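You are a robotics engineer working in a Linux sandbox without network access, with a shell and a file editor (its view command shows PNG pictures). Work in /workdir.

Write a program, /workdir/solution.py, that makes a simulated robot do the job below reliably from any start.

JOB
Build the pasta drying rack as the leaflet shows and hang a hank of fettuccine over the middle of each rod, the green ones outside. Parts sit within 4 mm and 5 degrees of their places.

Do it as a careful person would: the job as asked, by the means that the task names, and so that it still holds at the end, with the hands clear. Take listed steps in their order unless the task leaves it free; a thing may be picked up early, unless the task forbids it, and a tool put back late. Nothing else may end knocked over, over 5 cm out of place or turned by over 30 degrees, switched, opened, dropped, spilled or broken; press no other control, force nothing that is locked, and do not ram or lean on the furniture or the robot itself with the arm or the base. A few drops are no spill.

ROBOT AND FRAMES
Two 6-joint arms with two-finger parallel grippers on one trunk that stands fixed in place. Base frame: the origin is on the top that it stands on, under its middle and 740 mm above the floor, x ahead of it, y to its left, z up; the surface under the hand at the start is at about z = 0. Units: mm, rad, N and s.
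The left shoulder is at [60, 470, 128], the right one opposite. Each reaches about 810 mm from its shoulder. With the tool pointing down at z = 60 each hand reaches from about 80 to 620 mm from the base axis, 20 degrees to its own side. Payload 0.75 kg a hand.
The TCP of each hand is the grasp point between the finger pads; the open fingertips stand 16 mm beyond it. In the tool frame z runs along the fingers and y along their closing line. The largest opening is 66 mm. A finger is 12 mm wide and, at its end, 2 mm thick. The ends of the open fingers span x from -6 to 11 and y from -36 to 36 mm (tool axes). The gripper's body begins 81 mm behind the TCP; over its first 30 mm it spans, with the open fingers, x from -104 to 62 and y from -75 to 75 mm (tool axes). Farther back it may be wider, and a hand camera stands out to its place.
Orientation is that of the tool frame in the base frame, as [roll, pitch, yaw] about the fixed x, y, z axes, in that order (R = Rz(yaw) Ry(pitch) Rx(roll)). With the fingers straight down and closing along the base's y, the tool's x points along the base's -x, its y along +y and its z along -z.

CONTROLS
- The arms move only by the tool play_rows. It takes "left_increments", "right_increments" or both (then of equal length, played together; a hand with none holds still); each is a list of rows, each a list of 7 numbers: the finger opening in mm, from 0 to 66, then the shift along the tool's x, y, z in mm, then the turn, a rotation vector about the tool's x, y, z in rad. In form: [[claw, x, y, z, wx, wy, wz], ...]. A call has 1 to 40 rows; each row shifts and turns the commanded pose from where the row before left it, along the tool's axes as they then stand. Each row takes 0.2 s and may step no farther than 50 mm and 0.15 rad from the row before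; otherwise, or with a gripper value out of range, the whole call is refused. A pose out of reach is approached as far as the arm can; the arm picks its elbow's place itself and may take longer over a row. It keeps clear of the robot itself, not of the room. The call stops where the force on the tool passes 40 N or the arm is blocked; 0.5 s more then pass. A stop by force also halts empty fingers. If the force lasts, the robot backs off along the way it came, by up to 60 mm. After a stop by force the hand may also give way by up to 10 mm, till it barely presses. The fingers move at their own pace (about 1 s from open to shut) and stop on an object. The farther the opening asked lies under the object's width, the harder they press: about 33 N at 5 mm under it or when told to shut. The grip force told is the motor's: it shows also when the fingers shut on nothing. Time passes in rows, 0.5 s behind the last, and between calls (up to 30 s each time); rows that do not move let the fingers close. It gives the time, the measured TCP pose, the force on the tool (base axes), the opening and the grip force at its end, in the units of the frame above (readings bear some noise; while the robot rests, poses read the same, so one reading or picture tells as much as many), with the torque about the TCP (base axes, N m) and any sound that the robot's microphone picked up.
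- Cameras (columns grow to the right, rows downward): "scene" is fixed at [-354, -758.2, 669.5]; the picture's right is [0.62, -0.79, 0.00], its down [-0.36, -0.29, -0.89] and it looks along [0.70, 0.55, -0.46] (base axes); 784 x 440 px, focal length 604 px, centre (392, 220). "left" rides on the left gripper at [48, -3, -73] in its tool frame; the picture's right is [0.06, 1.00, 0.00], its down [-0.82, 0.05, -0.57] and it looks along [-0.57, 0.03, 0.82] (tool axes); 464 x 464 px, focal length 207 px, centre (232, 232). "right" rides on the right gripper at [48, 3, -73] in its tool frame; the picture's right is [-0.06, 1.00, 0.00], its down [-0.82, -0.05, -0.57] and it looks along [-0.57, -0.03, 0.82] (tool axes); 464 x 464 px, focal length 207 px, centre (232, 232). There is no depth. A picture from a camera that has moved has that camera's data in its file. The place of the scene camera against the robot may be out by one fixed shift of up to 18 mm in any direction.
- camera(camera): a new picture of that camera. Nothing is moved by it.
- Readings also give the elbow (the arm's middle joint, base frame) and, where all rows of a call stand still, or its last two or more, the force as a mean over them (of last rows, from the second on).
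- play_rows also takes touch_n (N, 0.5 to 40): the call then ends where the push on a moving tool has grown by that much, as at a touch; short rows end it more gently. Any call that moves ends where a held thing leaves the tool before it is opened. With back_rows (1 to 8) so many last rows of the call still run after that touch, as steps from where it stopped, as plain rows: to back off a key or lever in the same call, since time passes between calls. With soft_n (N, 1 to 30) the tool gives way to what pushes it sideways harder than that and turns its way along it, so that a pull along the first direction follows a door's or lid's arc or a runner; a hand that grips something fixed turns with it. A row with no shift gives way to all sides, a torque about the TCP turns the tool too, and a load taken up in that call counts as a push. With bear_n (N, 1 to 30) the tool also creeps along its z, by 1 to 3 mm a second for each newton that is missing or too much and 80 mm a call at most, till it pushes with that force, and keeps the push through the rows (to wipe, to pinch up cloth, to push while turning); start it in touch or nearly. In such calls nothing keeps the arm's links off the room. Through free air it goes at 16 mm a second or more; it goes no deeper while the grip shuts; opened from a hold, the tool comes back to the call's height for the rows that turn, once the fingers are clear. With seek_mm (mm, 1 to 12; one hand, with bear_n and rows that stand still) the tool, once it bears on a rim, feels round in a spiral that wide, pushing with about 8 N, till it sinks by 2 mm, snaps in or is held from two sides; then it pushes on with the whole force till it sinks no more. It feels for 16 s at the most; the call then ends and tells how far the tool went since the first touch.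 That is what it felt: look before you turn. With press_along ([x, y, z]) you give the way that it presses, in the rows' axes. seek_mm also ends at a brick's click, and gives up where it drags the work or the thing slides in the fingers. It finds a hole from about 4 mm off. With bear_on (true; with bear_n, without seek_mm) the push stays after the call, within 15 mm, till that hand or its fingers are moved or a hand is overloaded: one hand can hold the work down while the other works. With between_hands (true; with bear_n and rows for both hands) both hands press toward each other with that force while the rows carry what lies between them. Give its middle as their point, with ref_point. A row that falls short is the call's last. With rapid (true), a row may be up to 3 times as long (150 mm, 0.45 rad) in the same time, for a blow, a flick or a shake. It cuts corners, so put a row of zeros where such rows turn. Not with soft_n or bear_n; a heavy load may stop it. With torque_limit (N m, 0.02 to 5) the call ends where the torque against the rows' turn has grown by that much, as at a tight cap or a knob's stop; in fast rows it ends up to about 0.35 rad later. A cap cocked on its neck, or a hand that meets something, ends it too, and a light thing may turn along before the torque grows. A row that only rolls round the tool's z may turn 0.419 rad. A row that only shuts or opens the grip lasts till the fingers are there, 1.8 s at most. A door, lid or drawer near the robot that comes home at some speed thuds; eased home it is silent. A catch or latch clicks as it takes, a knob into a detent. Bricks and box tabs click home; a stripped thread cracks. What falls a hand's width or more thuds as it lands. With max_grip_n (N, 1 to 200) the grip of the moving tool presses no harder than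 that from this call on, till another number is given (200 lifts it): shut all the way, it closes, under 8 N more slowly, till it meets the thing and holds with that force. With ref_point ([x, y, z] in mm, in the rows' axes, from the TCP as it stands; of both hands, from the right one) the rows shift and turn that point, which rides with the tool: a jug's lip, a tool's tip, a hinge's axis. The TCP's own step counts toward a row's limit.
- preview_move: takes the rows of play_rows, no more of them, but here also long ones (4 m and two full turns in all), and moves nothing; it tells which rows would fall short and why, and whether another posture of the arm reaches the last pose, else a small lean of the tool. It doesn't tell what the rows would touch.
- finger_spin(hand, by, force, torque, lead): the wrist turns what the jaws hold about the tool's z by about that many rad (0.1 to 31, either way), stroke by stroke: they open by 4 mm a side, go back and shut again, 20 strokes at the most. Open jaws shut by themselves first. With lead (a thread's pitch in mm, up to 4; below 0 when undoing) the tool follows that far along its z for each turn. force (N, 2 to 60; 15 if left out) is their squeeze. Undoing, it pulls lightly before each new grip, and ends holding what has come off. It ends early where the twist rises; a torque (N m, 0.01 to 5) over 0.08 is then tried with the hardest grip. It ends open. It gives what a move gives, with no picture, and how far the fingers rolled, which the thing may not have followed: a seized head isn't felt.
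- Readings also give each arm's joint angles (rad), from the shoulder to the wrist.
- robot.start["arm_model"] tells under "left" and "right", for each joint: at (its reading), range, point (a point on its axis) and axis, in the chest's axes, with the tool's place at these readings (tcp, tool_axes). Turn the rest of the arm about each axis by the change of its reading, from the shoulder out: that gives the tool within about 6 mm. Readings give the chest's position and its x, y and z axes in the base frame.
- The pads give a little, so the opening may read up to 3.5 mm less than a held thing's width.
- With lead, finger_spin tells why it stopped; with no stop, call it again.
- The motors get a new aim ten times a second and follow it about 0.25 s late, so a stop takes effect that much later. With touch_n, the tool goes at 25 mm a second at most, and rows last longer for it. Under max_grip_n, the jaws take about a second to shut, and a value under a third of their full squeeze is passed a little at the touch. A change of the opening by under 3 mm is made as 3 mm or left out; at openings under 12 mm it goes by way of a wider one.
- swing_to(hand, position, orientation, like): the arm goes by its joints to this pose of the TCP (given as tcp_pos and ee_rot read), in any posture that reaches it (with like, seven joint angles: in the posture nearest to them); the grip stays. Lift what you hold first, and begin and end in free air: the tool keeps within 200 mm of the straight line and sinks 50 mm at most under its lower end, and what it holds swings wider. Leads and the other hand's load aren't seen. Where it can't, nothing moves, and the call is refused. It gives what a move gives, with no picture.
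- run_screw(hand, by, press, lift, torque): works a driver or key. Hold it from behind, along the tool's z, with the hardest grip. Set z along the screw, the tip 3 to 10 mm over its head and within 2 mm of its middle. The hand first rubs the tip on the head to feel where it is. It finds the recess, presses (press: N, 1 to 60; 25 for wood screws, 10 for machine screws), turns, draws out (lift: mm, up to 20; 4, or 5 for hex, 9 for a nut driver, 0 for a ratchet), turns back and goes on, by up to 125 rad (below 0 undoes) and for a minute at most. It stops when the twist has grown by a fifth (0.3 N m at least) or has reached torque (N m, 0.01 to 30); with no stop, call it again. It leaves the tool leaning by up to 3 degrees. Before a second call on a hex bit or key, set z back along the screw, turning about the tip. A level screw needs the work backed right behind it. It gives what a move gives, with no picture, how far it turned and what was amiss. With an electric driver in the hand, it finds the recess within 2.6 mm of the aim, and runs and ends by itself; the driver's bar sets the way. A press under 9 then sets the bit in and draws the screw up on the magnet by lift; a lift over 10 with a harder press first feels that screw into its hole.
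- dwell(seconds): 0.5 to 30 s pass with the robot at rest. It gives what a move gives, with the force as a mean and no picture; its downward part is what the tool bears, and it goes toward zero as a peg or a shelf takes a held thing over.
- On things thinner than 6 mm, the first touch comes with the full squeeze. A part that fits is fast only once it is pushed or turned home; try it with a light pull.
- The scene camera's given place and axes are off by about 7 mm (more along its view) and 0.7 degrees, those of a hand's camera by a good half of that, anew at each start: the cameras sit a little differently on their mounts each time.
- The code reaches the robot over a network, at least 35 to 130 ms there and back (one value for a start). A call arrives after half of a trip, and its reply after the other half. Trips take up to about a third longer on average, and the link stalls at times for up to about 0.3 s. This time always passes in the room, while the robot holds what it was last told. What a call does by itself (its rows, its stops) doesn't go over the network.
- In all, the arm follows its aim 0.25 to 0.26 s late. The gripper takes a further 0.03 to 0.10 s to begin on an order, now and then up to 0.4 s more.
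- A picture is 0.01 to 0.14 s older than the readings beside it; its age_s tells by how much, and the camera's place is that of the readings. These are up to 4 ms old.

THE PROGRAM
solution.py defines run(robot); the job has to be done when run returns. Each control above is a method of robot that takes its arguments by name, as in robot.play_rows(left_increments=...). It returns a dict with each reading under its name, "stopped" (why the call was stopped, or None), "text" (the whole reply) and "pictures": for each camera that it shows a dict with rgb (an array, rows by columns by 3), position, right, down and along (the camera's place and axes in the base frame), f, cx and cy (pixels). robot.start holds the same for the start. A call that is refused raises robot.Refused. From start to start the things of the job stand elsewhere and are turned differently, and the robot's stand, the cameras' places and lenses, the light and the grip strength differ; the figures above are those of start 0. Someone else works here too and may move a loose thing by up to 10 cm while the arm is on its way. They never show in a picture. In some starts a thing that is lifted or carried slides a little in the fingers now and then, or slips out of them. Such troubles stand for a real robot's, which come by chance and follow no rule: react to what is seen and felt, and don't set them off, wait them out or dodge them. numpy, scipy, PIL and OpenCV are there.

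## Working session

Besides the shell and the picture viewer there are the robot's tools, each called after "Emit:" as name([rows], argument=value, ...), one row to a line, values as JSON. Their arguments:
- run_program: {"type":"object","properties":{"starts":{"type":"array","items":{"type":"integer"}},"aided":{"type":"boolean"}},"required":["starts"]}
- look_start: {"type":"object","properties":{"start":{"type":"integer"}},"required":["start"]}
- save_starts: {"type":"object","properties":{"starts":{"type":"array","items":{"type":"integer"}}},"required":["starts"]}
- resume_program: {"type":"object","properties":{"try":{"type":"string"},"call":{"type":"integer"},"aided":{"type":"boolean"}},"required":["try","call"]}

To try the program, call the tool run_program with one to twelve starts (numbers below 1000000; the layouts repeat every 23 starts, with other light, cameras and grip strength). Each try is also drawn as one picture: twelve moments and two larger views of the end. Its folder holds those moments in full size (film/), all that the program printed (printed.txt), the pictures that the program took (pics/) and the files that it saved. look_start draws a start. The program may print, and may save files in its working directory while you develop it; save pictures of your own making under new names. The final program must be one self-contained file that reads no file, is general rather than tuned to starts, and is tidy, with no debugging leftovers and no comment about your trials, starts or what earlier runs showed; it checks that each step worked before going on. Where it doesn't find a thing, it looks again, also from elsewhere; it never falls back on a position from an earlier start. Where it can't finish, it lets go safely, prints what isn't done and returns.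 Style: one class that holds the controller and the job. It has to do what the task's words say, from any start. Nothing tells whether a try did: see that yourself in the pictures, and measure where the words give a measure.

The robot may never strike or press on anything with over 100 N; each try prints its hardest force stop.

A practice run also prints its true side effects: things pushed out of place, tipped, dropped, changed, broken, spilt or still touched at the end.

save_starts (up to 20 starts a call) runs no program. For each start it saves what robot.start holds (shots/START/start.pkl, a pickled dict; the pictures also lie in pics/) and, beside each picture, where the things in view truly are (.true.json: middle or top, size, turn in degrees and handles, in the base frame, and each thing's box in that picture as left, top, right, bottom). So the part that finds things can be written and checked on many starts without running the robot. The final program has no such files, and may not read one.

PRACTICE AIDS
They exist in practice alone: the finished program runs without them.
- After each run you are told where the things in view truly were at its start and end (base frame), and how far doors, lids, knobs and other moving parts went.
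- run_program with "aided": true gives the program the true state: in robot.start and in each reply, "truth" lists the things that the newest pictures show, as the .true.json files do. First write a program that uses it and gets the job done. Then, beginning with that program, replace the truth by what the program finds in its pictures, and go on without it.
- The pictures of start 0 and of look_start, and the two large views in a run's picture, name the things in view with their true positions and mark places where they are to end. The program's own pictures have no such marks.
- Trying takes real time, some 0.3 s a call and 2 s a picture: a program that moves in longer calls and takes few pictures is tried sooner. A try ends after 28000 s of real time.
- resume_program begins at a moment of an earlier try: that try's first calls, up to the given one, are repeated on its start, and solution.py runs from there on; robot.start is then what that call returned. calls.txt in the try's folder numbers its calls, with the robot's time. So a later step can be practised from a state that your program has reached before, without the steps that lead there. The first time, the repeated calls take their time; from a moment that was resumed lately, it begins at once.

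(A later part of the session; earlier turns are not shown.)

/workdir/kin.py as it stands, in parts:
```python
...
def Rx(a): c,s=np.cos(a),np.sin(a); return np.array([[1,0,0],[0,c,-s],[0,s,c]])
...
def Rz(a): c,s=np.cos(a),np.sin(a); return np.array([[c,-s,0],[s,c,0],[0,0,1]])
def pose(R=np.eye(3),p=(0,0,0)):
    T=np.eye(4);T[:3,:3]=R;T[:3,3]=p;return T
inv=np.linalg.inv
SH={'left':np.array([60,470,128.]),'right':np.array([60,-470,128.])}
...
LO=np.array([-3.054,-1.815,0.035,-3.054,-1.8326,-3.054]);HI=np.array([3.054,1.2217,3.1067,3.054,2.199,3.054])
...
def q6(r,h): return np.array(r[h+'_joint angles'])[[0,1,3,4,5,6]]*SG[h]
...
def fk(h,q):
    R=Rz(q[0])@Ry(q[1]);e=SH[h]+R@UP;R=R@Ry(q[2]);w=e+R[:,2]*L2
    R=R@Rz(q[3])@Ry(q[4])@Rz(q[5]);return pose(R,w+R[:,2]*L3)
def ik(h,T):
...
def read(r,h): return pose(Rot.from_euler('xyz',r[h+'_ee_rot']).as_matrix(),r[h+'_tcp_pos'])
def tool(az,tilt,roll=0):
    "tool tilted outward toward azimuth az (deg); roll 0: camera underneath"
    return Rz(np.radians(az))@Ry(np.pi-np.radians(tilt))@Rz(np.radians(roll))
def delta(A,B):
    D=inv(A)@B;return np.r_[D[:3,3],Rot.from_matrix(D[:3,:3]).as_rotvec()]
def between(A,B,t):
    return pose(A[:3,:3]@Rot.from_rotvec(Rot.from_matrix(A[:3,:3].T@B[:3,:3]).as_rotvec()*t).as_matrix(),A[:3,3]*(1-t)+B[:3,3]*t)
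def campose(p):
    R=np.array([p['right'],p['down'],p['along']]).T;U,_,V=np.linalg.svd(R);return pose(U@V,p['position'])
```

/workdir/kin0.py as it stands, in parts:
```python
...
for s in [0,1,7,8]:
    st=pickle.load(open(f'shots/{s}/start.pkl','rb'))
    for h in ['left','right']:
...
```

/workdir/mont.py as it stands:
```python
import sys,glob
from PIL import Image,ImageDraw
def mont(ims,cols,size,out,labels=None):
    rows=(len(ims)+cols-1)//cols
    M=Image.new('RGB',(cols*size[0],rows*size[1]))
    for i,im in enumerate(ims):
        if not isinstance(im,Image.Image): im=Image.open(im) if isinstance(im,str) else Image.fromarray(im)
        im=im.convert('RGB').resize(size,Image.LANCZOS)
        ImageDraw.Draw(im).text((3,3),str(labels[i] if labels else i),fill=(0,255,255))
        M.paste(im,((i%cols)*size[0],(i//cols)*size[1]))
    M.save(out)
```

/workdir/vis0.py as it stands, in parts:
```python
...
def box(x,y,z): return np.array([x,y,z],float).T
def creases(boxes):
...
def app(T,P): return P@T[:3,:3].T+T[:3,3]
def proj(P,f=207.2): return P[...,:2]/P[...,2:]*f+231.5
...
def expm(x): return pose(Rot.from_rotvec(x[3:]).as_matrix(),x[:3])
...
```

```bash
cd /workdir && head -36 runs/006_start0/printed.txt | cut -c1-110; python3 -c "
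import pickle,numpy as np
from mont import mont
L=pickle.load(open('runs/006_start0/log.pkl','rb'))[1:]
P=[l for l in L if l[3]]
print([l[2][l[0]+'_gripper_width'] for l in P[:16]])
g=lambda l:(255*(l[3]['pictures'][l[0]]['rgb']/255.)**.55).astype(np.uint8)
mont([g(P[i]) for i in (0,3,6,8,12,14)],3,(560,560),'v/a.png')
"
```

```text
[ 0.81   0.024  1.733  0.078  0.602 -0.109]
3 [ 2.2 -0.2  1.4 -2.   4.1  1.8] [-1.7, -1.7, 2.2] [-0.09, 0.05, 0.03]
6 [4.  4.1 0.9 1.1 7.5 3.9] [-1.4, -2.4, 1.3] [0.13, -0.2, 0.01]
9 [ 7.4  4.9  3.  -0.   7.5 11.5] [0.4, 0.8, 2.5] [0.05, -0.17, 0.03]
12 [13.4  5.8 10.7  1.2  7.8 19.7] [0.2, 1.0, 3.3] [-0.17, 0.1, 0.01]
15 [14.1  8.2 13.7  3.7  9.4 23.1] [1.8, 0.2, 3.4] [-0.08, -0.06, 0.04]
18 [14.4 11.7 15.3 18.8 14.2  9.6] [-0.2, -0.5, 2.0] [0.19, -0.13, -0.04]
21 [20.3 16.2 18.9 17.  15.6 20.5] [0.4, 1.0, 2.6] [-0.04, 0.02, 0.02]
24 [20.9 20.  18.7 21.8 25.8 26.5] [-0.3, -0.5, 1.9] [0.12, -0.25, -0.01]
27 [23.8 21.6 24.1 24.5 23.9 24.9] [1.2, 0.8, 3.7] [-0.13, 0.17, 0.02]
30 [29.6 27.2 24.4 26.6 35.8 28.4] [-2.1, -1.8, 0.3] [0.13, -0.18, -0.04]
27 [28.7 27.6 24.4 32.1 35.6 24.8] [-1.6, -1.3, 0.6] [-0.06, 0.19, -0.01]
24 [26.7 27.4 23.4 21.5 36.8 24.2] [-2.6, -2.0, -1.8] [0.05, 0.01, -0.01]
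21 [25.  27.7 24.5 19.8 33.4 23.3] [-3.0, -3.2, -2.4] [0.06, 0.04, -0.03]
18 [22.2 27.1 22.9 17.5 33.8 18.5] [-2.0, -1.9, -3.5] [-0.07, 0.1, -0.02]
15 [20.6 27.4 22.   4.2 23.9 26.1] [0.5, 0.6, -3.4] [-0.21, 0.12, 0.02]
12 [17.8 26.6 19.6  4.6 23.3 19.9] [0.0, 0.2, -3.1] [-0.15, 0.23, 0.03]
9 [12.6 26.3 14.1  6.3 22.3 13.3] [1.4, 1.9, -3.4] [-0.09, 0.21, -0.04]
6 [ 6.2 20.5 12.2 14.3  8.6 -3.4] [4.0, 4.9, -0.9] [-0.19, 0.13, 0.03]
3 [ 6.3 18.  13.5 -1.1  6.9  9.4] [-0.2, -1.0, -5.7] [0.18, -0.06, 0.01]
0 [ 2.4 17.8  7.1 -3.7  8.3  3.7] [-0.1, 1.0, -3.8] [0.0, 0.1, 0.0]
-3 [-1.1 14.7  1.9 -4.6  7.6 -2.8] [0.1, 0.4, -5.4] [0.16, -0.13, -0.04]
-6 [-5.2 11.1  0.7 -9.4  6.  -1.5] [0.5, 0.8, -3.4] [-0.12, 0.22, 0.05]
-9 [ -5.9   9.9  -7.  -13.2   5.7  -1.3] [1.4, 1.6, -3.0] [-0.14, 0.02, 0.03]
-12 [-10.2   4.9  -7.4 -15.2  -7.5  -9.1] [4.0, 4.6, -2.1] [-0.19, 0.14, 0.03]
-15 [-11.7   1.4  -8.  -15.1  -8.5 -13.5] [1.9, 2.4, -2.2] [-0.13, 0.22, -0.02]
-18 [-16.6   0.3 -11.1 -13.2  -8.7 -25. ] [1.6, 2.1, -4.6] [-0.05, 0.04, -0.01]
-21 [-17.5  -2.8 -14.4 -24.9 -10.3 -17.5] [0.8, 1.3, -4.6] [-0.06, 0.02, 0.01]
-24 [-20.8  -7.5 -16.6 -21.4 -18.6 -26.9] [2.1, 2.6, -2.5] [-0.17, 0.15, 0.0]
-27 [-22.9  -9.4 -19.3 -31.6 -19.1 -23.5] [1.2, 0.9, -5.2] [-0.01, 0.1, -0.01]
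-30 [-29.4 -10.9 -24.5 -30.  -22.2 -33.7] [0.2, 0.9, -5.8] [0.03, -0.16, 0.0]
-15 [-17.  -10.9 -24.3 -17.3 -14.7 -20.3] [2.3, 3.1, 2.4] [0.03, -0.1, -0.01]
-5 [ -6.6  -8.  -15.3 -14.4  -5.4  -1.1] [0.2, 0.8, 2.1] [0.12, -0.22, 0.02]
5 [ 1.9  4.4 -8.1  7.3  7.5 -3. ] [1.2, 0.6, 2.0] [0.04, -0.1, 0.0]
15 [13.3 13.3 -0.3 10.5 18.7 17.4] [0.3, 2.0, 2.1] [0.08, -0.21, -0.01]
[13.2 13.2  3.5 13.5 18.2 14.1] time: 72.0
[65.9, 55.0, 44.0, 33.0, 22.0, 12.0, 0.0, 65.9, 65.9, 55.0, 44.0, 33.0, 22.0, 12.0, 0.0, 65.9]
```

View /workdir/v/a.png

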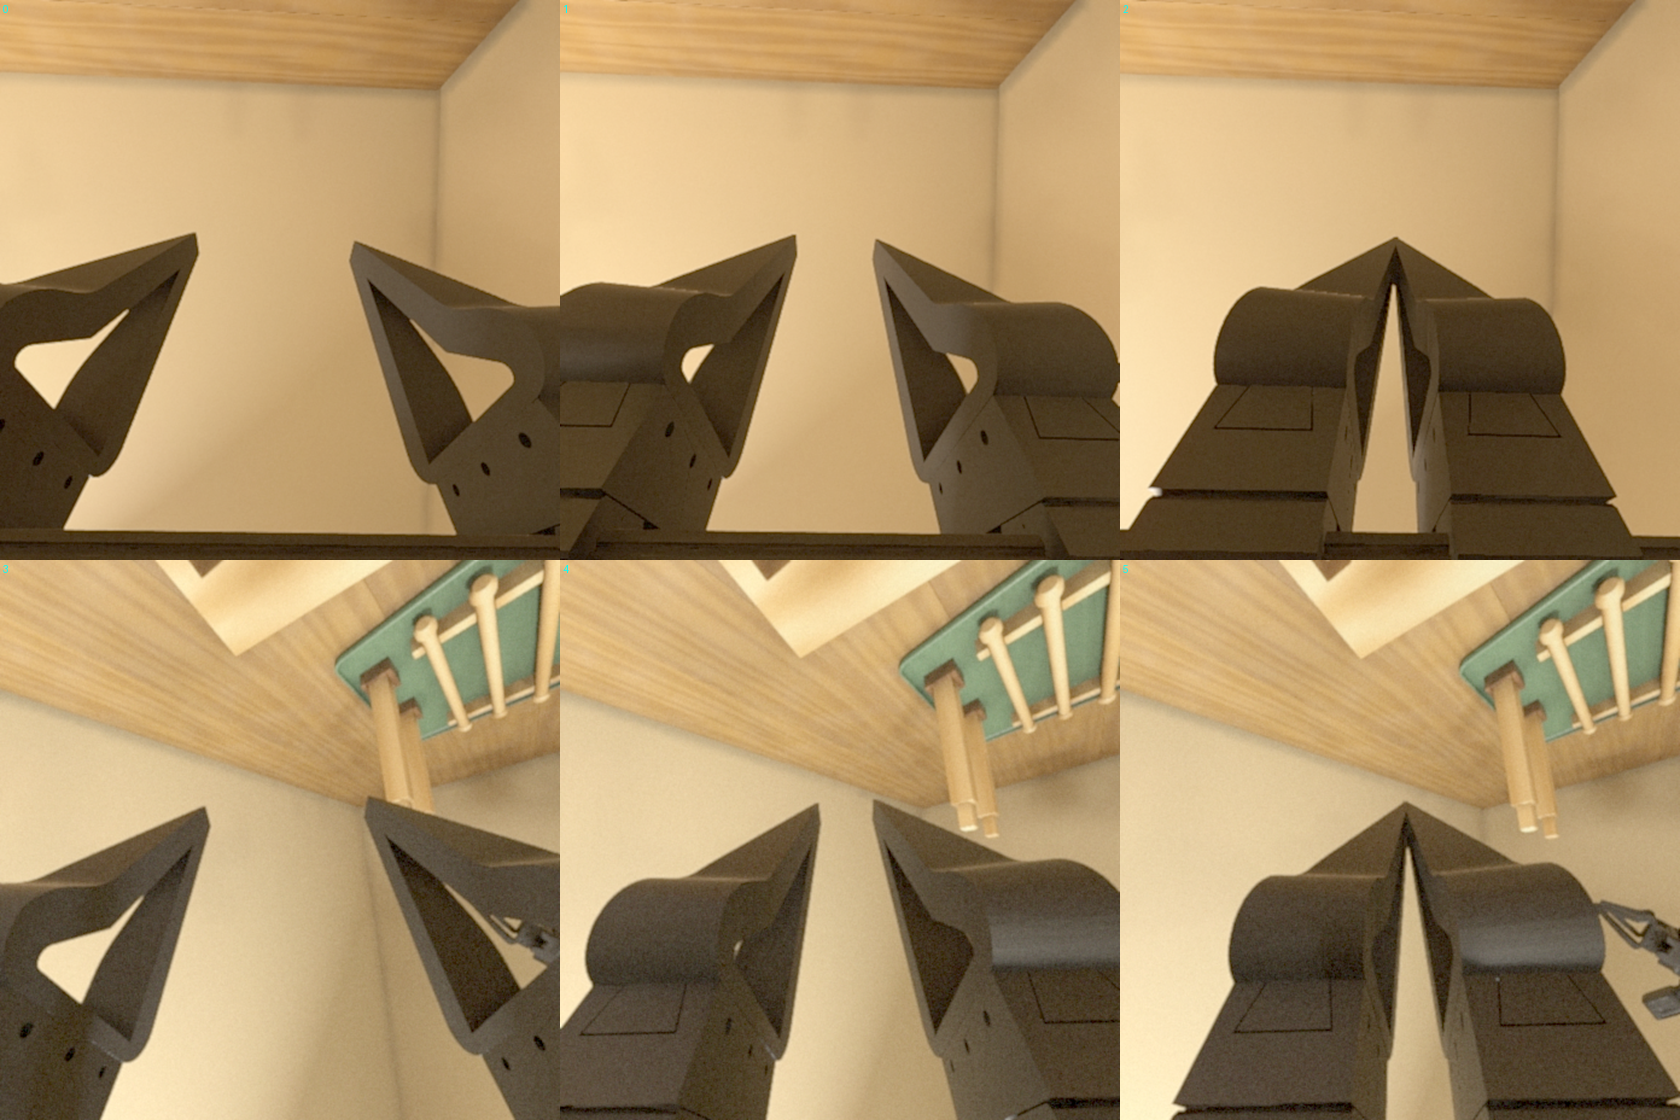

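```bash
cd /workdir && cat > t.py <<'EOF'
from kin import *
import pickle
L=pickle.load(open('runs/006_start0/log.pkl','rb'));st=L[0][1]
M0={h:inv(read(st,h))@campose(st['pictures'][h]) for h in SH}
for h in SH: print(M0[h])
for h,A,r,c in L[1:]:
    if c is None: continue
    M=inv(read(r,h))@campose(c['pictures'][h]);d=delta(M0[h],M);e=delta(A,read(r,h))
    print(h[0],d[:3].round(1),(d[3:]*1000).round(1),'| vs cmd',e[:3].round(1),(e[3:]*1000).round(0),r[h+'_joint angles'])
EOF
python3 t.py; tail -22 runs/006_start0/printed.txt | cut -c1-300
```

```text
[[  0.06   -0.817  -0.573  47.593]
 [  0.998   0.048   0.035  -2.689]
 [ -0.001  -0.575   0.818 -72.112]
 [  0.      0.      0.      1.   ]]
[[ -0.058  -0.816  -0.574  48.493]
 [  0.998  -0.048  -0.033   2.555]
 [ -0.     -0.575   0.818 -72.296]
 [  0.      0.      0.      1.   ]]
l [ 0.2 -0.7 -0.9] [-0.4 -0.2 -0.7] | vs cmd [2.2 3.  2.6] [  8.  10. -17.] [0.368, -0.592, 0.0, 2.101, -0.496, 0.686, 0.606]
l [ 0.5 -0.5 -0.6] [-1.5 -0.6 -0.7] | vs cmd [1.9 3.5 2.6] [  5.   9. -11.] [0.368, -0.592, 0.0, 2.103, -0.501, 0.686, 0.606]
l [ 0.5 -0.4 -0.5] [-1.5 -0.5  0.1] | vs cmd [2.1 3.5 2.6] [  6.   9. -14.] [0.368, -0.592, 0.0, 2.103, -0.503, 0.686, 0.607]
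l [ 0.5 -0.4 -0.8] [-1.5  0.5 -0.4] | vs cmd [2.2 3.5 2.6] [  6.   9. -14.] [0.368, -0.593, 0.0, 2.103, -0.503, 0.686, 0.609]
l [ 0.4 -0.4 -0.8] [-1.3  0.7  0.2] | vs cmd [2.4 3.6 2.5] [  6.   9. -16.] [0.368, -0.593, 0.0, 2.103, -0.503, 0.686, 0.611]
l [ 0.4 -0.4 -0.8] [ 0.1 -0.5 -0.8] | vs cmd [2.4 3.6 2.4] [  5.   8. -18.] [0.368, -0.593, 0.0, 2.103, -0.503, 0.686, 0.611]
l [ 0.5 -0.3 -0.8] [-0.8 -0.8 -0.7] | vs cmd [2.6 3.5 2.4] [  5.   9. -11.] [0.368, -0.593, 0.0, 2.105, -0.501, 0.688, 0.606]
l [ 0.6 -0.6 -0.8] [-0.5  0.  -0.1] | vs cmd [2.5 3.5 2.4] [  6.   9. -15.] [0.368, -0.593, 0.0, 2.105, -0.501, 0.688, 0.609]
r [ 1.1  0.2 -1. ] [ 1.  -0.4  1.6] | vs cmd [-2.   1.3 -2.7] [-1. -4. -1.] [0.813, 0.019, 0.0, 1.728, 0.075, 0.609, -0.105]
r [ 0.9  0.2 -1.1] [1.1 0.4 1.4] | vs cmd [-1.9  1.1 -2.2] [ 1. -6. -2.] [0.813, 0.019, 0.0, 1.73, 0.075, 0.606, -0.108]
r [ 0.7 -0.3 -0.8] [ 0.7 -0.7  1.8] | vs cmd [-1.1  1.2 -2. ] [-1. -2. -4.] [0.813, 0.019, 0.0, 1.731, 0.075, 0.607, -0.108]
r [ 0.8 -0.4 -0.9] [ 0.3 -1.2  1. ] | vs cmd [-1.1  1.1 -1.7] [-1. -2. -5.] [0.813, 0.019, 0.0, 1.731, 0.075, 0.606, -0.11]
r [ 1.  -0.1 -1. ] [ 0.2 -1.6  0.7] | vs cmd [-0.5 -0.6 -1.6] [ 7. -1.  0.] [0.813, 0.019, 0.0, 1.731, 0.059, 0.606, -0.093]
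r [ 1.1 -0.2 -0.9] [-0.3 -0.9  1.4] | vs cmd [-0.3 -0.4 -1.3] [ 5.  0. -1.] [0.812, 0.021, 0.0, 1.733, 0.066, 0.606, -0.098]
r [ 0.9 -0.2 -0.9] [0.5 0.6 1.2] | vs cmd [-0.  -0.7 -1.2] [ 9.  0. -1.] [0.813, 0.021, 0.0, 1.733, 0.059, 0.606, -0.094]
r [ 0.7 -0.2 -1. ] [-0.3 -0.   1.3] | vs cmd [ 0.1 -0.6 -1.2] [9. 1. 1.] [0.813, 0.021, 0.0, 1.733, 0.059, 0.606, -0.091]
r [ 1.   0.1 -0.9] [ 0.4 -1.9  1.2] | vs cmd [-2.4 -1.6 -1.7] [ 4. -5. -5.] [0.815, 0.028, 0.0, 1.733, 0.075, 0.611, -0.101]
r [ 0.9  0.2 -0.9] [ 0.4 -0.9  1.1] | vs cmd [-3.  -0.5 -2.9] [  6. -11.  -3.] [0.824, 0.03, 0.0, 1.742, 0.079, 0.613, -0.089]
r [ 0.9 -0.1 -1. ] [ 0.9 -1.3  1. ] | vs cmd [-3.7 -1.6 -3.3] [  2. -13.  -6.] [0.824, 0.035, 0.0, 1.749, 0.098, 0.616, -0.099]
r [ 0.7 -0.2 -1. ] [ 0.9 -0.   0.5] | vs cmd [-3.1 -1.6 -2.7] [ 3. -8.  3.] [0.831, 0.044, 0.0, 1.752, 0.099, 0.628, -0.084]
r [ 0.9 -0.2 -0.7] [0.6 1.2 3.6] | vs cmd [-2.  -0.3 -2.2] [ 2. -2. -5.] [0.84, 0.051, 0.0, 1.758, 0.108, 0.639, -0.084]
r [ 1.1 -0.3 -0.9] [-0.7 -1.9  2.6] | vs cmd [3.2 1.1 1.4] [-1. 16. -4.] [0.838, 0.051, 0.0, 1.758, 0.098, 0.639, -0.084]
r [ 0.4  0.2 -0.7] [-0.4 -0.8  0.4] | vs cmd [7.8 2.1 4.7] [-4. 30. -2.] [0.833, 0.051, 0.0, 1.756, 0.096, 0.637, -0.091]
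r [ 0.4  0.3 -0.6] [-0.6  1.5  0.2] | vs cmd [9.8 2.  7.5] [-1. 34. -1.] [0.827, 0.051, 0.0, 1.752, 0.086, 0.627, -0.094]
r [ 0.8 -0.2 -1.1] [-0.3 -1.   0.9] | vs cmd [7.3 1.  7.2] [-6. 23. -2.] [0.817, 0.044, 0.0, 1.745, 0.093, 0.613, -0.113]
r [ 1.  -0.1 -1. ] [0.2 0.2 1. ] | vs cmd [10.   0.9  8.7] [-2. 33.  0.] [0.813, 0.04, 0.0, 1.74, 0.075, 0.611, -0.106]
r [ 0.2  0.2 -0.9] [-0.3 -3.5 -0.3] | vs cmd [10.4  0.4  8.3] [-1. 36.  2.] [0.805, 0.035, 0.0, 1.733, 0.072, 0.609, -0.113]
r [ 0.9  0.3 -0.6] [-0.6 -0.3  1.1] | vs cmd [8.  0.8 7.9] [-1. 26. -0.] [0.799, 0.028, 0.0, 1.724, 0.063, 0.597, -0.119]
r [ 0.9  0.1 -1.1] [-0.4  0.1 -0.2] | vs cmd [10.3  1.8  8.9] [-7. 34. -3.] [0.794, 0.024, 0.0, 1.721, 0.063, 0.595, -0.133]
r [ 0.8  0.3 -0.9] [0.1 1.  0.4] | vs cmd [9.2 2.5 8.2] [-7. 29. -2.] [0.789, 0.016, 0.0, 1.714, 0.058, 0.586, -0.138]
r [ 0.9  0.5 -0.9] [1.  0.4 1.5] | vs cmd [9.9 1.1 9. ] [-4. 32. -3.] [0.78, 0.014, 0.0, 1.707, 0.049, 0.583, -0.143]
[13.2 13.2  3.5 13.5 18.2 14.1] time: 72.0
left_tcp_pos: [399.8, 403.8, 326.9]
left_ee_rot: [-3.107, 1.04, -3.109]
left_ft_force: [0.3, 0.5, 0.2]
left_mean force: [0.14, 0.01, 0.01]
left_torque: [0.03, -0.01, 0.0]
left_gripper_width: 65.9
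left_gripper_force: 0.0
left_joint angles: [0.368, -0.599, 0.0, 2.107, -0.501, 0.688, 0.609]
left_elbow: [-52.0, 512.9, 410.0]
right_tcp_pos: [392.4, -95.8, 219.5]
right_ee_rot: [3.107, 0.751, -2.291]
right_ft_force: [-0.5, -0.1, 2.1]
right_mean force: [0.43, 0.41, 2.27]
right_torque: [0.07, -0.18, -0.02]
right_gripper_width: 65.9
right_gripper_force: 0.0
right_joint angles: [0.824, 0.037, 0.0, 1.735, 0.091, 0.621, -0.094]
right_elbow: [108.0, -418.1, 426.0]
chest position: [0.0, -0.1, 128.0]
chest axes: [[1.0, 0.0, 0.0], [0.0, 1.0, 0.0], [0.0, 0.0, 1.0]]
{'stopped': None, 'text': 'right hand would fall short: row 2 (row 2: joint 2 at its end (1 is at the shoulder); short by 68.0 mm and 0.0 rad; no clear posture reaches the last pose from here)', 'right hand would fall short': 'row 2 (row 2: joint 2 at its end (1 is at the shoulder); short by 68.0 mm
```

```bash
cd /workdir && cat > lay.py <<'EOF'
import json,numpy as np
from kin import *
KIND={'drying rack base':'base','rack post':'post','notched arm':'arm','drying rod':'rod','egg fettuccine hank':'egg','spinach fettuccine hank':'spinach','pasta tray':'ptray','rod tray':'rtray','leaflet':'leaflet'}
def layout(s):
    T={}
    for c in ['scene','left','right']:
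        for t in json.load(open(f'shots/{s}/pics/000_{c}.true.json'))['things']: T[(t['name'],tuple(t['centre']))]=t
    out={}
    for k,t in sorted(T.items()): out.setdefault(KIND[t['name']],[]).append(pose(Rz(np.radians(t['yaw']))@Rx(np.radians(t['tilt'])*(-1 if np.sin(np.radians(t['yaw']))<0 else 1)),t['centre']))
    return out
EOF
cat > reach.py <<'EOF'
from lay import *
def ok(h,T):
    return [q for q in ik(h,T) if q[2]>.5 and abs(q[4])>.35 and (q>LO+.08).all() and (q<HI-.08).all()]
def up(T,d): return pose(p=(0,0,d))@T
def best(h,picks,places,grasps,lift,over):
    "smallest tilt that works; per camera side"
    res=[]
    for name,G in grasps:
        if all(ok(h,P@G) and ok(h,up(P,lift)@G) for P in picks) and any(ok(h,Q@G) and ok(h,up(Q,over)@G) for Q in places): res.append(name)
    return res
def G(az,tilt,z,roll=0): return pose(tool(az,tilt,roll),(0,0,z))
for s in range(23):
    L=layout(s);B=L['base'][0];line=f'{s:2d} yaw{np.degrees(np.arctan2(B[1,0],B[0,0]))%180:4.0f} '
    def f(r): return str(min(r,key=abs)) if r else '--'
    for sx in (-95,95):
        Q=[B@pose(Rz(k*np.pi/2),(sx,0,85)) for k in range(4)]
        line+=' post:'+'/'.join(f(best('left',[P],Q,[(t,G(a,t,77 if t<20 else 40 if t<40 else 0 if t<55 else -30)) for t in (0,15,30,45,60,75,85) for a in (0,90,180,270)],40,35)) for P in L['post'])
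    for sx in (-95,95):
        Q=[B@pose(Rz(k*np.pi),(sx,0,167)) for k in range(2)]
        line+=' arm:'+f(best('right',L['arm'][:1],Q,[(t,G(a,t,8)) for t in (0,15,30,45,60) for a in (90,270)],60,35))+'|'+f(best('right',L['arm'][:1],Q,[(t,G(a,t,12)) for t in (0,15,30,45,60) for a in (0,180)],60,35))
    line+='  rod:'
    for sy in (-79,-29,29,79):
        r=None
        for roll in (0,15,30,45,60,75):
            Q=[B@pose(Rz(k*np.pi)@Rx(np.radians(sg*roll)),(0,sy,174)) for k in range(2) for sg in (1,-1)]
            r=best('left',L['rod'][1:2],Q,[(t,G(a,t,0)) for t in (0,15,30,45,60) for a in (0,180)],60,30)
            if r: break
        line+=f' {f(r)},{roll}'
    line+='  hank:'
    for sy in (-79,-29,29,79):
        Q=[B@pose(Rz(k*np.pi),(0,sy,127)) for k in range(2)]
        line+=' '+f(best('right',L['spinach'][1:],Q,[(t,G(a,t,45)) for t in (0,15,30,45,60,75,90) for a in (0,180)],40,120))+'|'+f(best('right',L['spinach'][1:],Q,[(t,G(a,t,45)) for t in (0,15,30,45,60,75,90) for a in (90,270)],40,120))
    print(line)
EOF
python3 reach.py
```

```text
 0 yaw 164  post:60/60 post:15/15 arm:15|15 arm:0|0  rod: 30,0 30,0 60,0 60,15  hank: 75|30 45|30 15|15 0|0
 1 yaw 173  post:30/30 post:0/0 arm:15|30 arm:0|0  rod: 0,0 0,0 15,0 45,0  hank: 90|45 60|30 30|15 0|0
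 2 yaw  94  post:15/15 post:60/60 arm:45|30 arm:0|0  rod: 30,0 30,0 45,0 60,0  hank: 15|15 15|30 30|30 45|45
 3 yaw 155  post:45/45 post:15/15 arm:0|0 arm:0|0  rod: 15,0 30,0 45,0 60,0  hank: 75|30 30|15 0|0 0|0
 4 yaw  75  post:30/30 post:0/0 arm:0|0 arm:60|15  rod: 30,0 30,0 15,0 0,0  hank: 15|15 15|15 0|0 0|0
 5 yaw  10  post:0/0 post:15/15 arm:0|0 arm:30|30  rod: 45,15 45,0 0,0 0,0  hank: 0|0 15|15 45|30 60|45
 6 yaw  11  post:30/30 post:15/15 arm:0|0 arm:0|0  rod: 0,0 15,0 30,15 15,30  hank: 30|30 15|15 0|0 0|0
 7 yaw  13  post:30/30 post:45/45 arm:0|0 arm:0|0  rod: 15,75 15,45 15,30 15,15  hank: 0|0 0|0 0|0 15|15
 8 yaw 169  post:--/-- post:45/45 arm:0|0 arm:0|0  rod: 60,0 30,30 45,45 45,75  hank: 0|0 0|0 0|0 0|0
 9 yaw 156  post:45/45 post:0/0 arm:15|45 arm:15|45  rod: 15,0 30,0 30,0 45,0  hank: --|45 90|30 45|15 0|0
10 yaw 179  post:15/15 post:30/30 arm:0|0 arm:15|15  rod: 15,30 60,0 30,0 0,0  hank: 0|0 0|0 30|15 45|30
11 yaw 154  post:0/0 post:30/30 arm:0|0 arm:0|0  rod: 30,0 15,0 0,0 0,0  hank: 0|0 0|0 90|15 --|30
12 yaw  20  post:15/15 post:15/15 arm:0|0 arm:15|15  rod: 0,30 0,15 0,0 0,0  hank: 0|0 0|0 15|15 30|30
13 yaw 164  post:0/0 post:45/45 arm:0|0 arm:30|30  rod: 60,0 45,0 30,0 15,0  hank: 0|0 30|15 75|30 --|45
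14 yaw  95  post:45/45 post:0/0 arm:0|0 arm:30|15  rod: 30,0 15,0 15,0 15,0  hank: 30|30 15|15 0|0 0|0
15 yaw  84  post:0/0 post:30/30 arm:45|15 arm:0|0  rod: 0,0 15,0 15,0 30,0  hank: 0|0 0|0 15|15 15|30
16 yaw 105  post:15/15 post:45/45 arm:30|30 arm:0|0  rod: 30,0 30,0 30,0 45,0  hank: 15|15 30|30 45|30 60|45
17 yaw 125  post:45/45 post:0/0 arm:0|0 arm:15|30  rod: 30,0 30,0 30,0 30,0  hank: 90|45 60|30 15|15 0|0
18 yaw 138  post:60/60 post:15/15 arm:0|0 arm:0|0  rod: 30,0 30,0 45,0 45,0  hank: 90|30 30|15 0|0 0|0
19 yaw  82  post:30/30 post:60/60 arm:30|15 arm:0|0  rod: 30,0 45,0 60,0 60,15  hank: 0|0 15|15 15|30 30|30
20 yaw  17  post:30/30 post:45/45 arm:0|0 arm:0|0  rod: 0,60 0,45 0,30 0,15  hank: 0|0 0|0 0|0 0|0
21 yaw 179  post:15/15 post:45/45 arm:0|0 arm:0|0  rod: 15,45 60,15 45,0 15,0  hank: 0|0 0|0 15|15 45|30
22 yaw 167  post:0/0 post:30/30 arm:0|0 arm:0|0  rod: 45,15 45,0 15,0 0,0  hank: 0|0 0|0 15|15 60|15
```

```bash
cd /workdir && cat > fing.py <<'EOF'
from vis0 import *
import pickle
from scipy.optimize import least_squares
from mont import mont
L=pickle.load(open('runs/006_start0/log.pkl','rb'))[1:]
P=[l for l in L if l[3]][:16]
def subedge(rgb,a,b,r=3):
    g=rgb.astype(np.float32).mean(2);a=np.array(a,float);b=np.array(b,float);t=(b-a)/np.linalg.norm(b-a);n=np.array([-t[1],t[0]])
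    pts=a+np.linspace(0,1,max(4,int(np.linalg.norm(b-a)/1.5)))[:,None]*(b-a);o=np.arange(-r,r+.01,.25)
    G=(pts[:,None]+o[:,None]*n).astype(np.float32);pr=cv2.remap(g,G[...,0],G[...,1],cv2.INTER_LINEAR)
    d=np.abs(np.diff(pr,axis=1))**2;return pts+n*((d*(o[1:]-.125)).sum(1)/d.sum(1))[:,None]
obs=[]
for l in P:
    h=l[0];w=l[2][h+'_gripper_width'];rgb=l[3]['pictures'][h]['rgb']
    if w<10: continue
    m=(cv2.GaussianBlur(rgb.max(2),(0,0),.8)<120).astype(np.uint8);m[:190]=0;m[400:]=0
    m=cv2.morphologyEx(m,cv2.MORPH_OPEN,np.ones((2,2),np.uint8))
    cs=sorted(cv2.findContours(m,cv2.RETR_EXTERNAL,cv2.CHAIN_APPROX_NONE)[0],key=lambda c:-len(c))[:2]
    cs.sort(key=lambda c:c[:,0,0].mean())
    out=[]
    for c in cs:
        p=cv2.approxPolyDP(c,1.3,True)[:,0];i=p[:,1].argmin();p=np.roll(p,-i+4,0)[:9];out.append(p.tolist())
    print(h,w,out)
EOF
python3 fing.py
```

```text
left 65.9 [[[83, 395], [93, 387], [101, 374], [165, 212], [162, 194], [8, 237], [0, 236], [0, 400], [72, 400]], [[367, 228], [359, 223], [349, 221], [304, 203], [294, 201], [290, 218], [335, 370], [345, 394], [351, 400]]]
left 55.0 [[[103, 395], [109, 390], [115, 381], [175, 213], [173, 195], [165, 196], [36, 237], [27, 238], [0, 235]], [[413, 253], [367, 234], [357, 228], [343, 224], [285, 200], [283, 202], [280, 217], [323, 381], [332, 398]]]
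left 44.0 [[[125, 393], [135, 374], [185, 216], [186, 209], [184, 195], [57, 238], [50, 239], [20, 235], [0, 235]], [[450, 255], [437, 252], [396, 253], [358, 235], [274, 200], [271, 210], [272, 225], [305, 371], [310, 388]]]
left 33.0 [[[135, 397], [143, 394], [152, 374], [195, 219], [195, 196], [139, 215], [77, 239], [34, 235], [21, 237]], [[371, 250], [357, 241], [338, 234], [271, 202], [262, 200], [260, 217], [292, 383], [296, 394], [301, 400]]]
left 22.0 [[[164, 389], [169, 374], [207, 214], [206, 197], [204, 196], [97, 240], [54, 237], [33, 246], [17, 263]], [[416, 263], [407, 256], [393, 250], [353, 249], [252, 199], [250, 219], [277, 387], [284, 400], [463, 400]]]
left 12.0 [[[175, 398], [179, 392], [184, 375], [216, 216], [216, 197], [115, 241], [79, 238], [62, 246], [45, 266]], [[374, 250], [364, 248], [336, 249], [257, 205], [242, 199], [241, 222], [259, 368], [263, 391], [268, 400]]]
left 65.9 [[[83, 395], [93, 387], [102, 371], [165, 209], [162, 194], [19, 235], [0, 237], [0, 400], [72, 400]], [[463, 254], [436, 255], [428, 253], [357, 223], [295, 201], [291, 213], [292, 224], [337, 376], [347, 396]]]
right 65.9 [[[0, 400], [123, 399], [174, 224], [174, 217], [170, 206], [152, 212], [31, 266], [14, 270], [0, 270]], [[370, 214], [353, 211], [324, 202], [320, 199], [318, 191], [310, 192], [303, 197], [296, 195], [292, 199]]]
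right 55.0 [[[0, 269], [0, 400], [139, 400], [185, 222], [181, 205], [169, 209], [45, 267]], [[441, 245], [361, 217], [330, 209], [320, 203], [318, 191], [310, 191], [306, 198], [296, 195], [290, 199]]]
right 44.0 [[[0, 275], [0, 400], [156, 399], [195, 223], [192, 204], [62, 267], [20, 268]], [[426, 248], [344, 218], [330, 215], [318, 208], [318, 191], [313, 191], [308, 196], [308, 201], [299, 197]]]
right 33.0 [[[0, 400], [172, 400], [206, 221], [204, 205], [200, 204], [88, 264], [82, 266], [44, 267], [32, 271]], [[307, 209], [308, 207], [319, 205], [320, 200], [318, 191], [312, 191], [310, 195], [306, 194], [306, 199]]]
right 22.0 [[[0, 400], [189, 400], [216, 223], [215, 204], [211, 203], [106, 264], [73, 265], [62, 268], [50, 275]], [[307, 218], [302, 212], [307, 206], [322, 202], [321, 191], [317, 191], [317, 196], [311, 200], [299, 197]]]
right 12.0 [[[56, 353], [26, 400], [204, 400], [226, 221], [224, 202], [125, 263], [94, 264], [75, 274], [60, 293]], [[357, 250], [303, 223], [299, 219], [285, 215], [254, 200], [250, 201], [250, 218], [289, 400], [463, 400]]]
right 65.9 [[[0, 400], [123, 399], [174, 224], [174, 218], [170, 206], [166, 206], [31, 266], [15, 270], [0, 270]], [[370, 214], [363, 214], [327, 203], [323, 200], [321, 191], [317, 191], [315, 195], [306, 195], [302, 198]]]
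```

```bash
cd /workdir && cat > fing.py <<'EOF'
from vis0 import *
import pickle
from scipy.optimize import least_squares
from mont import mont
L=pickle.load(open('runs/006_start0/log.pkl','rb'))[1:]
sets={}
for l in [l for l in L if l[3]][:16]:
    if l[2][l[0]+'_gripper_width']>10: sets.setdefault((0,l[0]),[]).append((l[3]['pictures'][l[0]]['rgb'],l[2][l[0]+'_gripper_width']))
MS={h:[] for h in SH}
for s in range(23):
    st=pickle.load(open(f'shots/{s}/start.pkl','rb'))
    for h in SH:
        sets.setdefault((s,h),[]).append((st['pictures'][h]['rgb'],st[h+'_gripper_width']));MS[h].append(inv(read(st,h))@campose(st['pictures'][h]))
M={h:pose(Rot.from_matrix([m[:3,:3] for m in MS[h]]).mean().as_matrix(),np.mean([m[:3,3] for m in MS[h]],0)) for h in SH}
for h in SH: print(h,M[h][:3].round(4).tolist(),np.std([m[:3,3] for m in MS[h]],0))
def lines(p): return np.array([[[p[0],p[1],12],[p[2],p[3],-46]],[[p[4],p[5],14],[p[6],p[7],-26]],[[5,p[8],16],[-2,p[8],16]]])
p=np.array([-6,.6,-25.5,6.5,6.5,2.5,14,21,.3]);N=[30,30,4]
def pts(p,w):
    E=lines(p);P=np.vstack([e[0]+(e[1]-e[0])*np.linspace(0,1,n)[:,None] for e,n in zip(E,N)]);D=np.vstack([np.tile(e[1]-e[0],(n,1)) for e,n in zip(E,N)])
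    P=P+[0,w/2,0];m=np.array([1,-1,1]);return np.vstack([P,P*m]),np.vstack([D,D*m])/np.linalg.norm(np.vstack([D,D]),axis=1)[:,None]
SGN=np.tile(np.repeat([1,-1,1],N),2)*np.repeat([1,-1],sum(N))
def uvs(p,w,T):
    P,D=pts(p,w);I=inv(T);uv=proj(app(I,P));t=proj(app(I,P+D*.3))-uv;t/=np.linalg.norm(t,axis=1)[:,None];return uv,np.c_[-t[:,1],t[:,0]]
keys=list(sets);X=np.zeros((len(keys),6))
G={k:[np.log(cv2.GaussianBlur(r.astype(np.float32).max(2),(0,0),.7)+30) for r,w in sets[k]] for k in keys}
def samp(g,u): u=u.astype(np.float32);return cv2.remap(g,u[...,0],u[...,1],cv2.INTER_LINEAR)
rg=np.random.default_rng(0)
uv,n=uvs(p,66,M['left']);c=proj(app(inv(M['left']),np.array([[0,43,-20.],[0,-43,-20.]])));SGN=np.sign(((uv-np.repeat(c,sum(N),0))*n).sum(1))
for i,k in enumerate(keys):
    C=rg.normal(size=(1500,3))*4
    for it in range(5):
        sc=[]
        for c in C:
            uv,n=uvs(p,sets[k][-1][1],M[k[1]]@pose(p=c));n=n*SGN[:,None];sc.append(np.minimum(samp(G[k][-1],(uv+2*n)[None])-samp(G[k][-1],(uv-2*n)[None]),.6).mean())
        top=C[np.argsort(sc)[::-1][:5]];C=np.vstack([top,np.repeat(top,20,0)+rg.normal(size=(100,3))*.6**it])
    X[i,:3]=top[0]
for it in range(4):
    O=[]
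    for i,k in enumerate(keys):
        for (r,w) in sets[k]:
            g=cv2.GaussianBlur(r.astype(np.float32).max(2),(0,0),.6)
            uv,n=uvs(p,w,M[k[1]]@expm(X[i]));n=n*SGN[:,None];o=np.arange(-3,3.1,.5);pr=samp(g,uv[:,None]+n[:,None]*o[:,None]);d=np.maximum(np.diff(pr,axis=1),0)**3+1e-6
            O.append((i,k[1],w,uv+n*((d*(o[1:]-.25)).sum(1)/d.sum(1))[:,None],n,(pr[:,-1]-pr[:,0]>35)))
    def res(z):
        p=z[:9];X=z[9:].reshape(-1,6)
        return np.concatenate([((uvs(p,w,M[h]@expm(X[i]))[0]-u)*n).sum(1)*ok for i,h,w,u,n,ok in O]+[(X/[3,3,4,.005,.005,.005]).ravel()*.7,[(p[8]-.2)*10]])
    r=least_squares(res,np.r_[p,X.ravel()],loss='soft_l1',f_scale=.5,x_scale='jac',max_nfev=6);p=r.x[:9];X=r.x[9:].reshape(-1,6);print(p,np.median(np.abs(r.fun[r.fun!=0])))
print(X[:2],X.mean(0),X.std(0))
pickle.dump((M,p,keys,X),open('fing.pkl','wb'))
EOF
time python3 fing.py
```

```text
left [[0.0602, -0.8165, -0.5742, 47.7711], [0.9982, 0.0493, 0.0346, -2.9107], [0.0, -0.5752, 0.818, -72.2023]] [0.713 0.279 0.473]
right [[-0.0593, -0.8167, -0.574, 47.8989], [0.9982, -0.0483, -0.0343, 3.0708], [0.0003, -0.5751, 0.8181, -72.2606]] [0.653 0.576 0.266]
[ -5.675   0.692 -26.005   6.201   6.383   2.41   14.122  20.841   0.199] 0.11595333496863708
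[ -5.641   0.679 -26.014   6.195   6.357   2.443  14.15   20.708   0.197] 0.10523344934269804
[ -3.618   0.528 -24.507   6.32    8.227   2.388  16.243  20.134   0.094] 0.07896503339931153
[ -3.763   0.538 -24.626   6.318   8.114   2.448  16.137  20.175   0.091] 0.07791690635148218
[[ 2.073 -0.066 -9.181 -0.001  0.     0.004]
 [-2.36  -3.281 -6.437 -0.011 -0.005  0.006]] [ 0.333  0.689 -1.734 -0.     0.     0.001] [2.504 2.397 4.799 0.004 0.005 0.004]
real	0m38.712s
user	0m41.937s
sys	0m0.456s
```

```bash
cd /workdir && cat > solution.py <<'EOF'
import sys,pickle,time
sys.path.insert(0,'/workdir')
from kin import *
def run(robot):
    log=[('start',robot.start)]
    cmd={h:read(robot.start,h) for h in SH}
    def play(h,poses,claw=66,**k):
        rows=[];A=cmd[h]
        for B in poses: rows.append([claw,*delta(A,B).tolist()]);A=B
        r=robot.play_rows(**{h+'_increments':rows},**k);cmd[h]=A
        return r
    def line(h,B,**k):
        A=cmd[h];d=delta(A,B);n=int(max(np.linalg.norm(d[:3])/30,np.linalg.norm(d[3:])/.13))+1
        return play(h,[between(A,B,(i+1)/n) for i in range(n)],**k)
    def shot(h,r): log.append((h,cmd[h],r,robot.camera(camera=h)))
    line('right',pose(tool(0,0),[300,-270,260]))
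    line('right',pose(tool(90,45),[230,-200,260]))
    for az in (0,-45,-90,-135,-180):
        line('left',pose(tool(az,0),[230,50,200]))
        for w in (66,22):
            shot('right',play('left',[cmd['left']]*4,claw=w))
    pickle.dump(log,open('log.pkl','wb'))
EOF
```

```text
(no output)
```

Emit:
run_program(starts=[0], aided=true)

```text
start 0: the program ran to its end; ended at 31 s after 27 calls; force stops 0; side effects: none; picture: runs/007_start0/film.png
truly, at the start (base frame, mm): drying rack base middle [363.0, -72.0, 12.0], turned 164.0 degrees; rack post middle [425.0, 217.0, 101.0], turned -91.0 degrees; notched arm middle [333.0, -289.0, 17.0], turned -95.0 degrees; rack post middle [424.0, 122.0, 101.0], turned -91.0 degrees; notched arm middle [327.0, -349.0, 17.0], turned -95.0 degrees; drying rod middle [238.0, 199.0, 22.0], turned -91.0 degrees; spinach fettuccine hank middle [229.0, -428.0, 59.0], turned -95.0 degrees; drying rod middle [281.0, 198.0, 22.0], turned -91.0 degrees; egg fettuccine hank middle [289.0, -434.0, 59.0], turned -95.0 degrees; drying rod middle [324.0, 198.0, 22.0], turned -91.0 degrees; egg fettuccine hank middle [408.0, -445.0, 59.0], turned -95.0 degrees; drying rod middle [367.0, 197.0, 22.0], turned -91.0 degrees; spinach fettuccine hank middle [349.0, -439.0, 59.0], turned -95.0 degrees; pasta tray middle [324.0, -377.0, 12.0], turned -95.0 degrees; rod tray middle [333.0, 198.0, 11.0], turned -91.0 degrees; leaflet middle [616.0, -462.0, 133.0], turned -89.0 degrees
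truly, at the end (base frame, mm): drying rack base middle [363.0, -72.0, 12.0], turned 164.0 degrees; rack post middle [425.0, 217.0, 101.0], turned -91.0 degrees; notched arm middle [333.0, -289.0, 17.0], turned -95.0 degrees; rack post middle [424.0, 122.0, 101.0], turned -91.0 degrees; notched arm middle [327.0, -349.0, 17.0], turned -95.0 degrees; drying rod middle [238.0, 199.0, 22.0], turned -91.0 degrees; spinach fettuccine hank middle [229.0, -428.0, 59.0], turned -95.0 degrees; drying rod middle [281.0, 198.0, 22.0], turned -91.0 degrees; egg fettuccine hank middle [289.0, -434.0, 59.0], turned -95.0 degrees; drying rod middle [324.0, 198.0, 22.0], turned -91.0 degrees; egg fettuccine hank middle [408.0, -445.0, 59.0], turned -95.0 degrees; drying rod middle [367.0, 197.0, 22.0], turned -91.0 degrees; spinach fettuccine hank middle [349.0, -439.0, 59.0], turned -95.0 degrees; rod tray middle [333.0, 198.0, 11.0], turned -91.0 degrees; pasta tray middle [324.0, -377.0, 12.0], turned -95.0 degrees
```

```bash
cd /workdir && cat > t.py <<'EOF'
from vis0 import *
import pickle
from mont import mont
L=pickle.load(open('runs/007_start0/log.pkl','rb'))[1:]
OFF={'left':np.radians([1.308,0.707,-1.149,-1.072,3.518,4.693]),'right':np.radians([0.026,0.323,-1.114,-0.437,1.195,3.317])}
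M,p,keys,X=pickle.load(open('fing.pkl','rb'))
ims=[]
for i in (0,1,4,5,8,6):
    h,A,r,c=L[i];Tc=fk('right',q6(r,'right')+OFF['right'])@M['right']@pose(p=[-3.5,-4,-4]);Tl=fk('left',q6(r,'left')+OFF['left']);w=r['left_gripper_width']
    im=cv2.resize((255*(c['pictures']['right']['rgb']/255.)**.6).astype(np.uint8),None,fx=3,fy=3,interpolation=cv2.INTER_CUBIC)
    for B,col in [(box((-104,62),(-75,75),(-111,-81)),(255,0,0)),(box((-6,11),(-w/2-3,w/2+3),(0,16)),(0,255,255))]:
        for e in creases(B[None]):
            u=((proj(app(inv(Tc)@Tl,e))+.5)*3).astype(int);cv2.line(im,tuple(u[0].tolist()),tuple(u[1].tolist()),col,1)
    ims.append(im[250:1250,100:1100])
mont(ims,3,(600,600),'v/a.png')
EOF
python3 t.py
```

```text
(no output)
```

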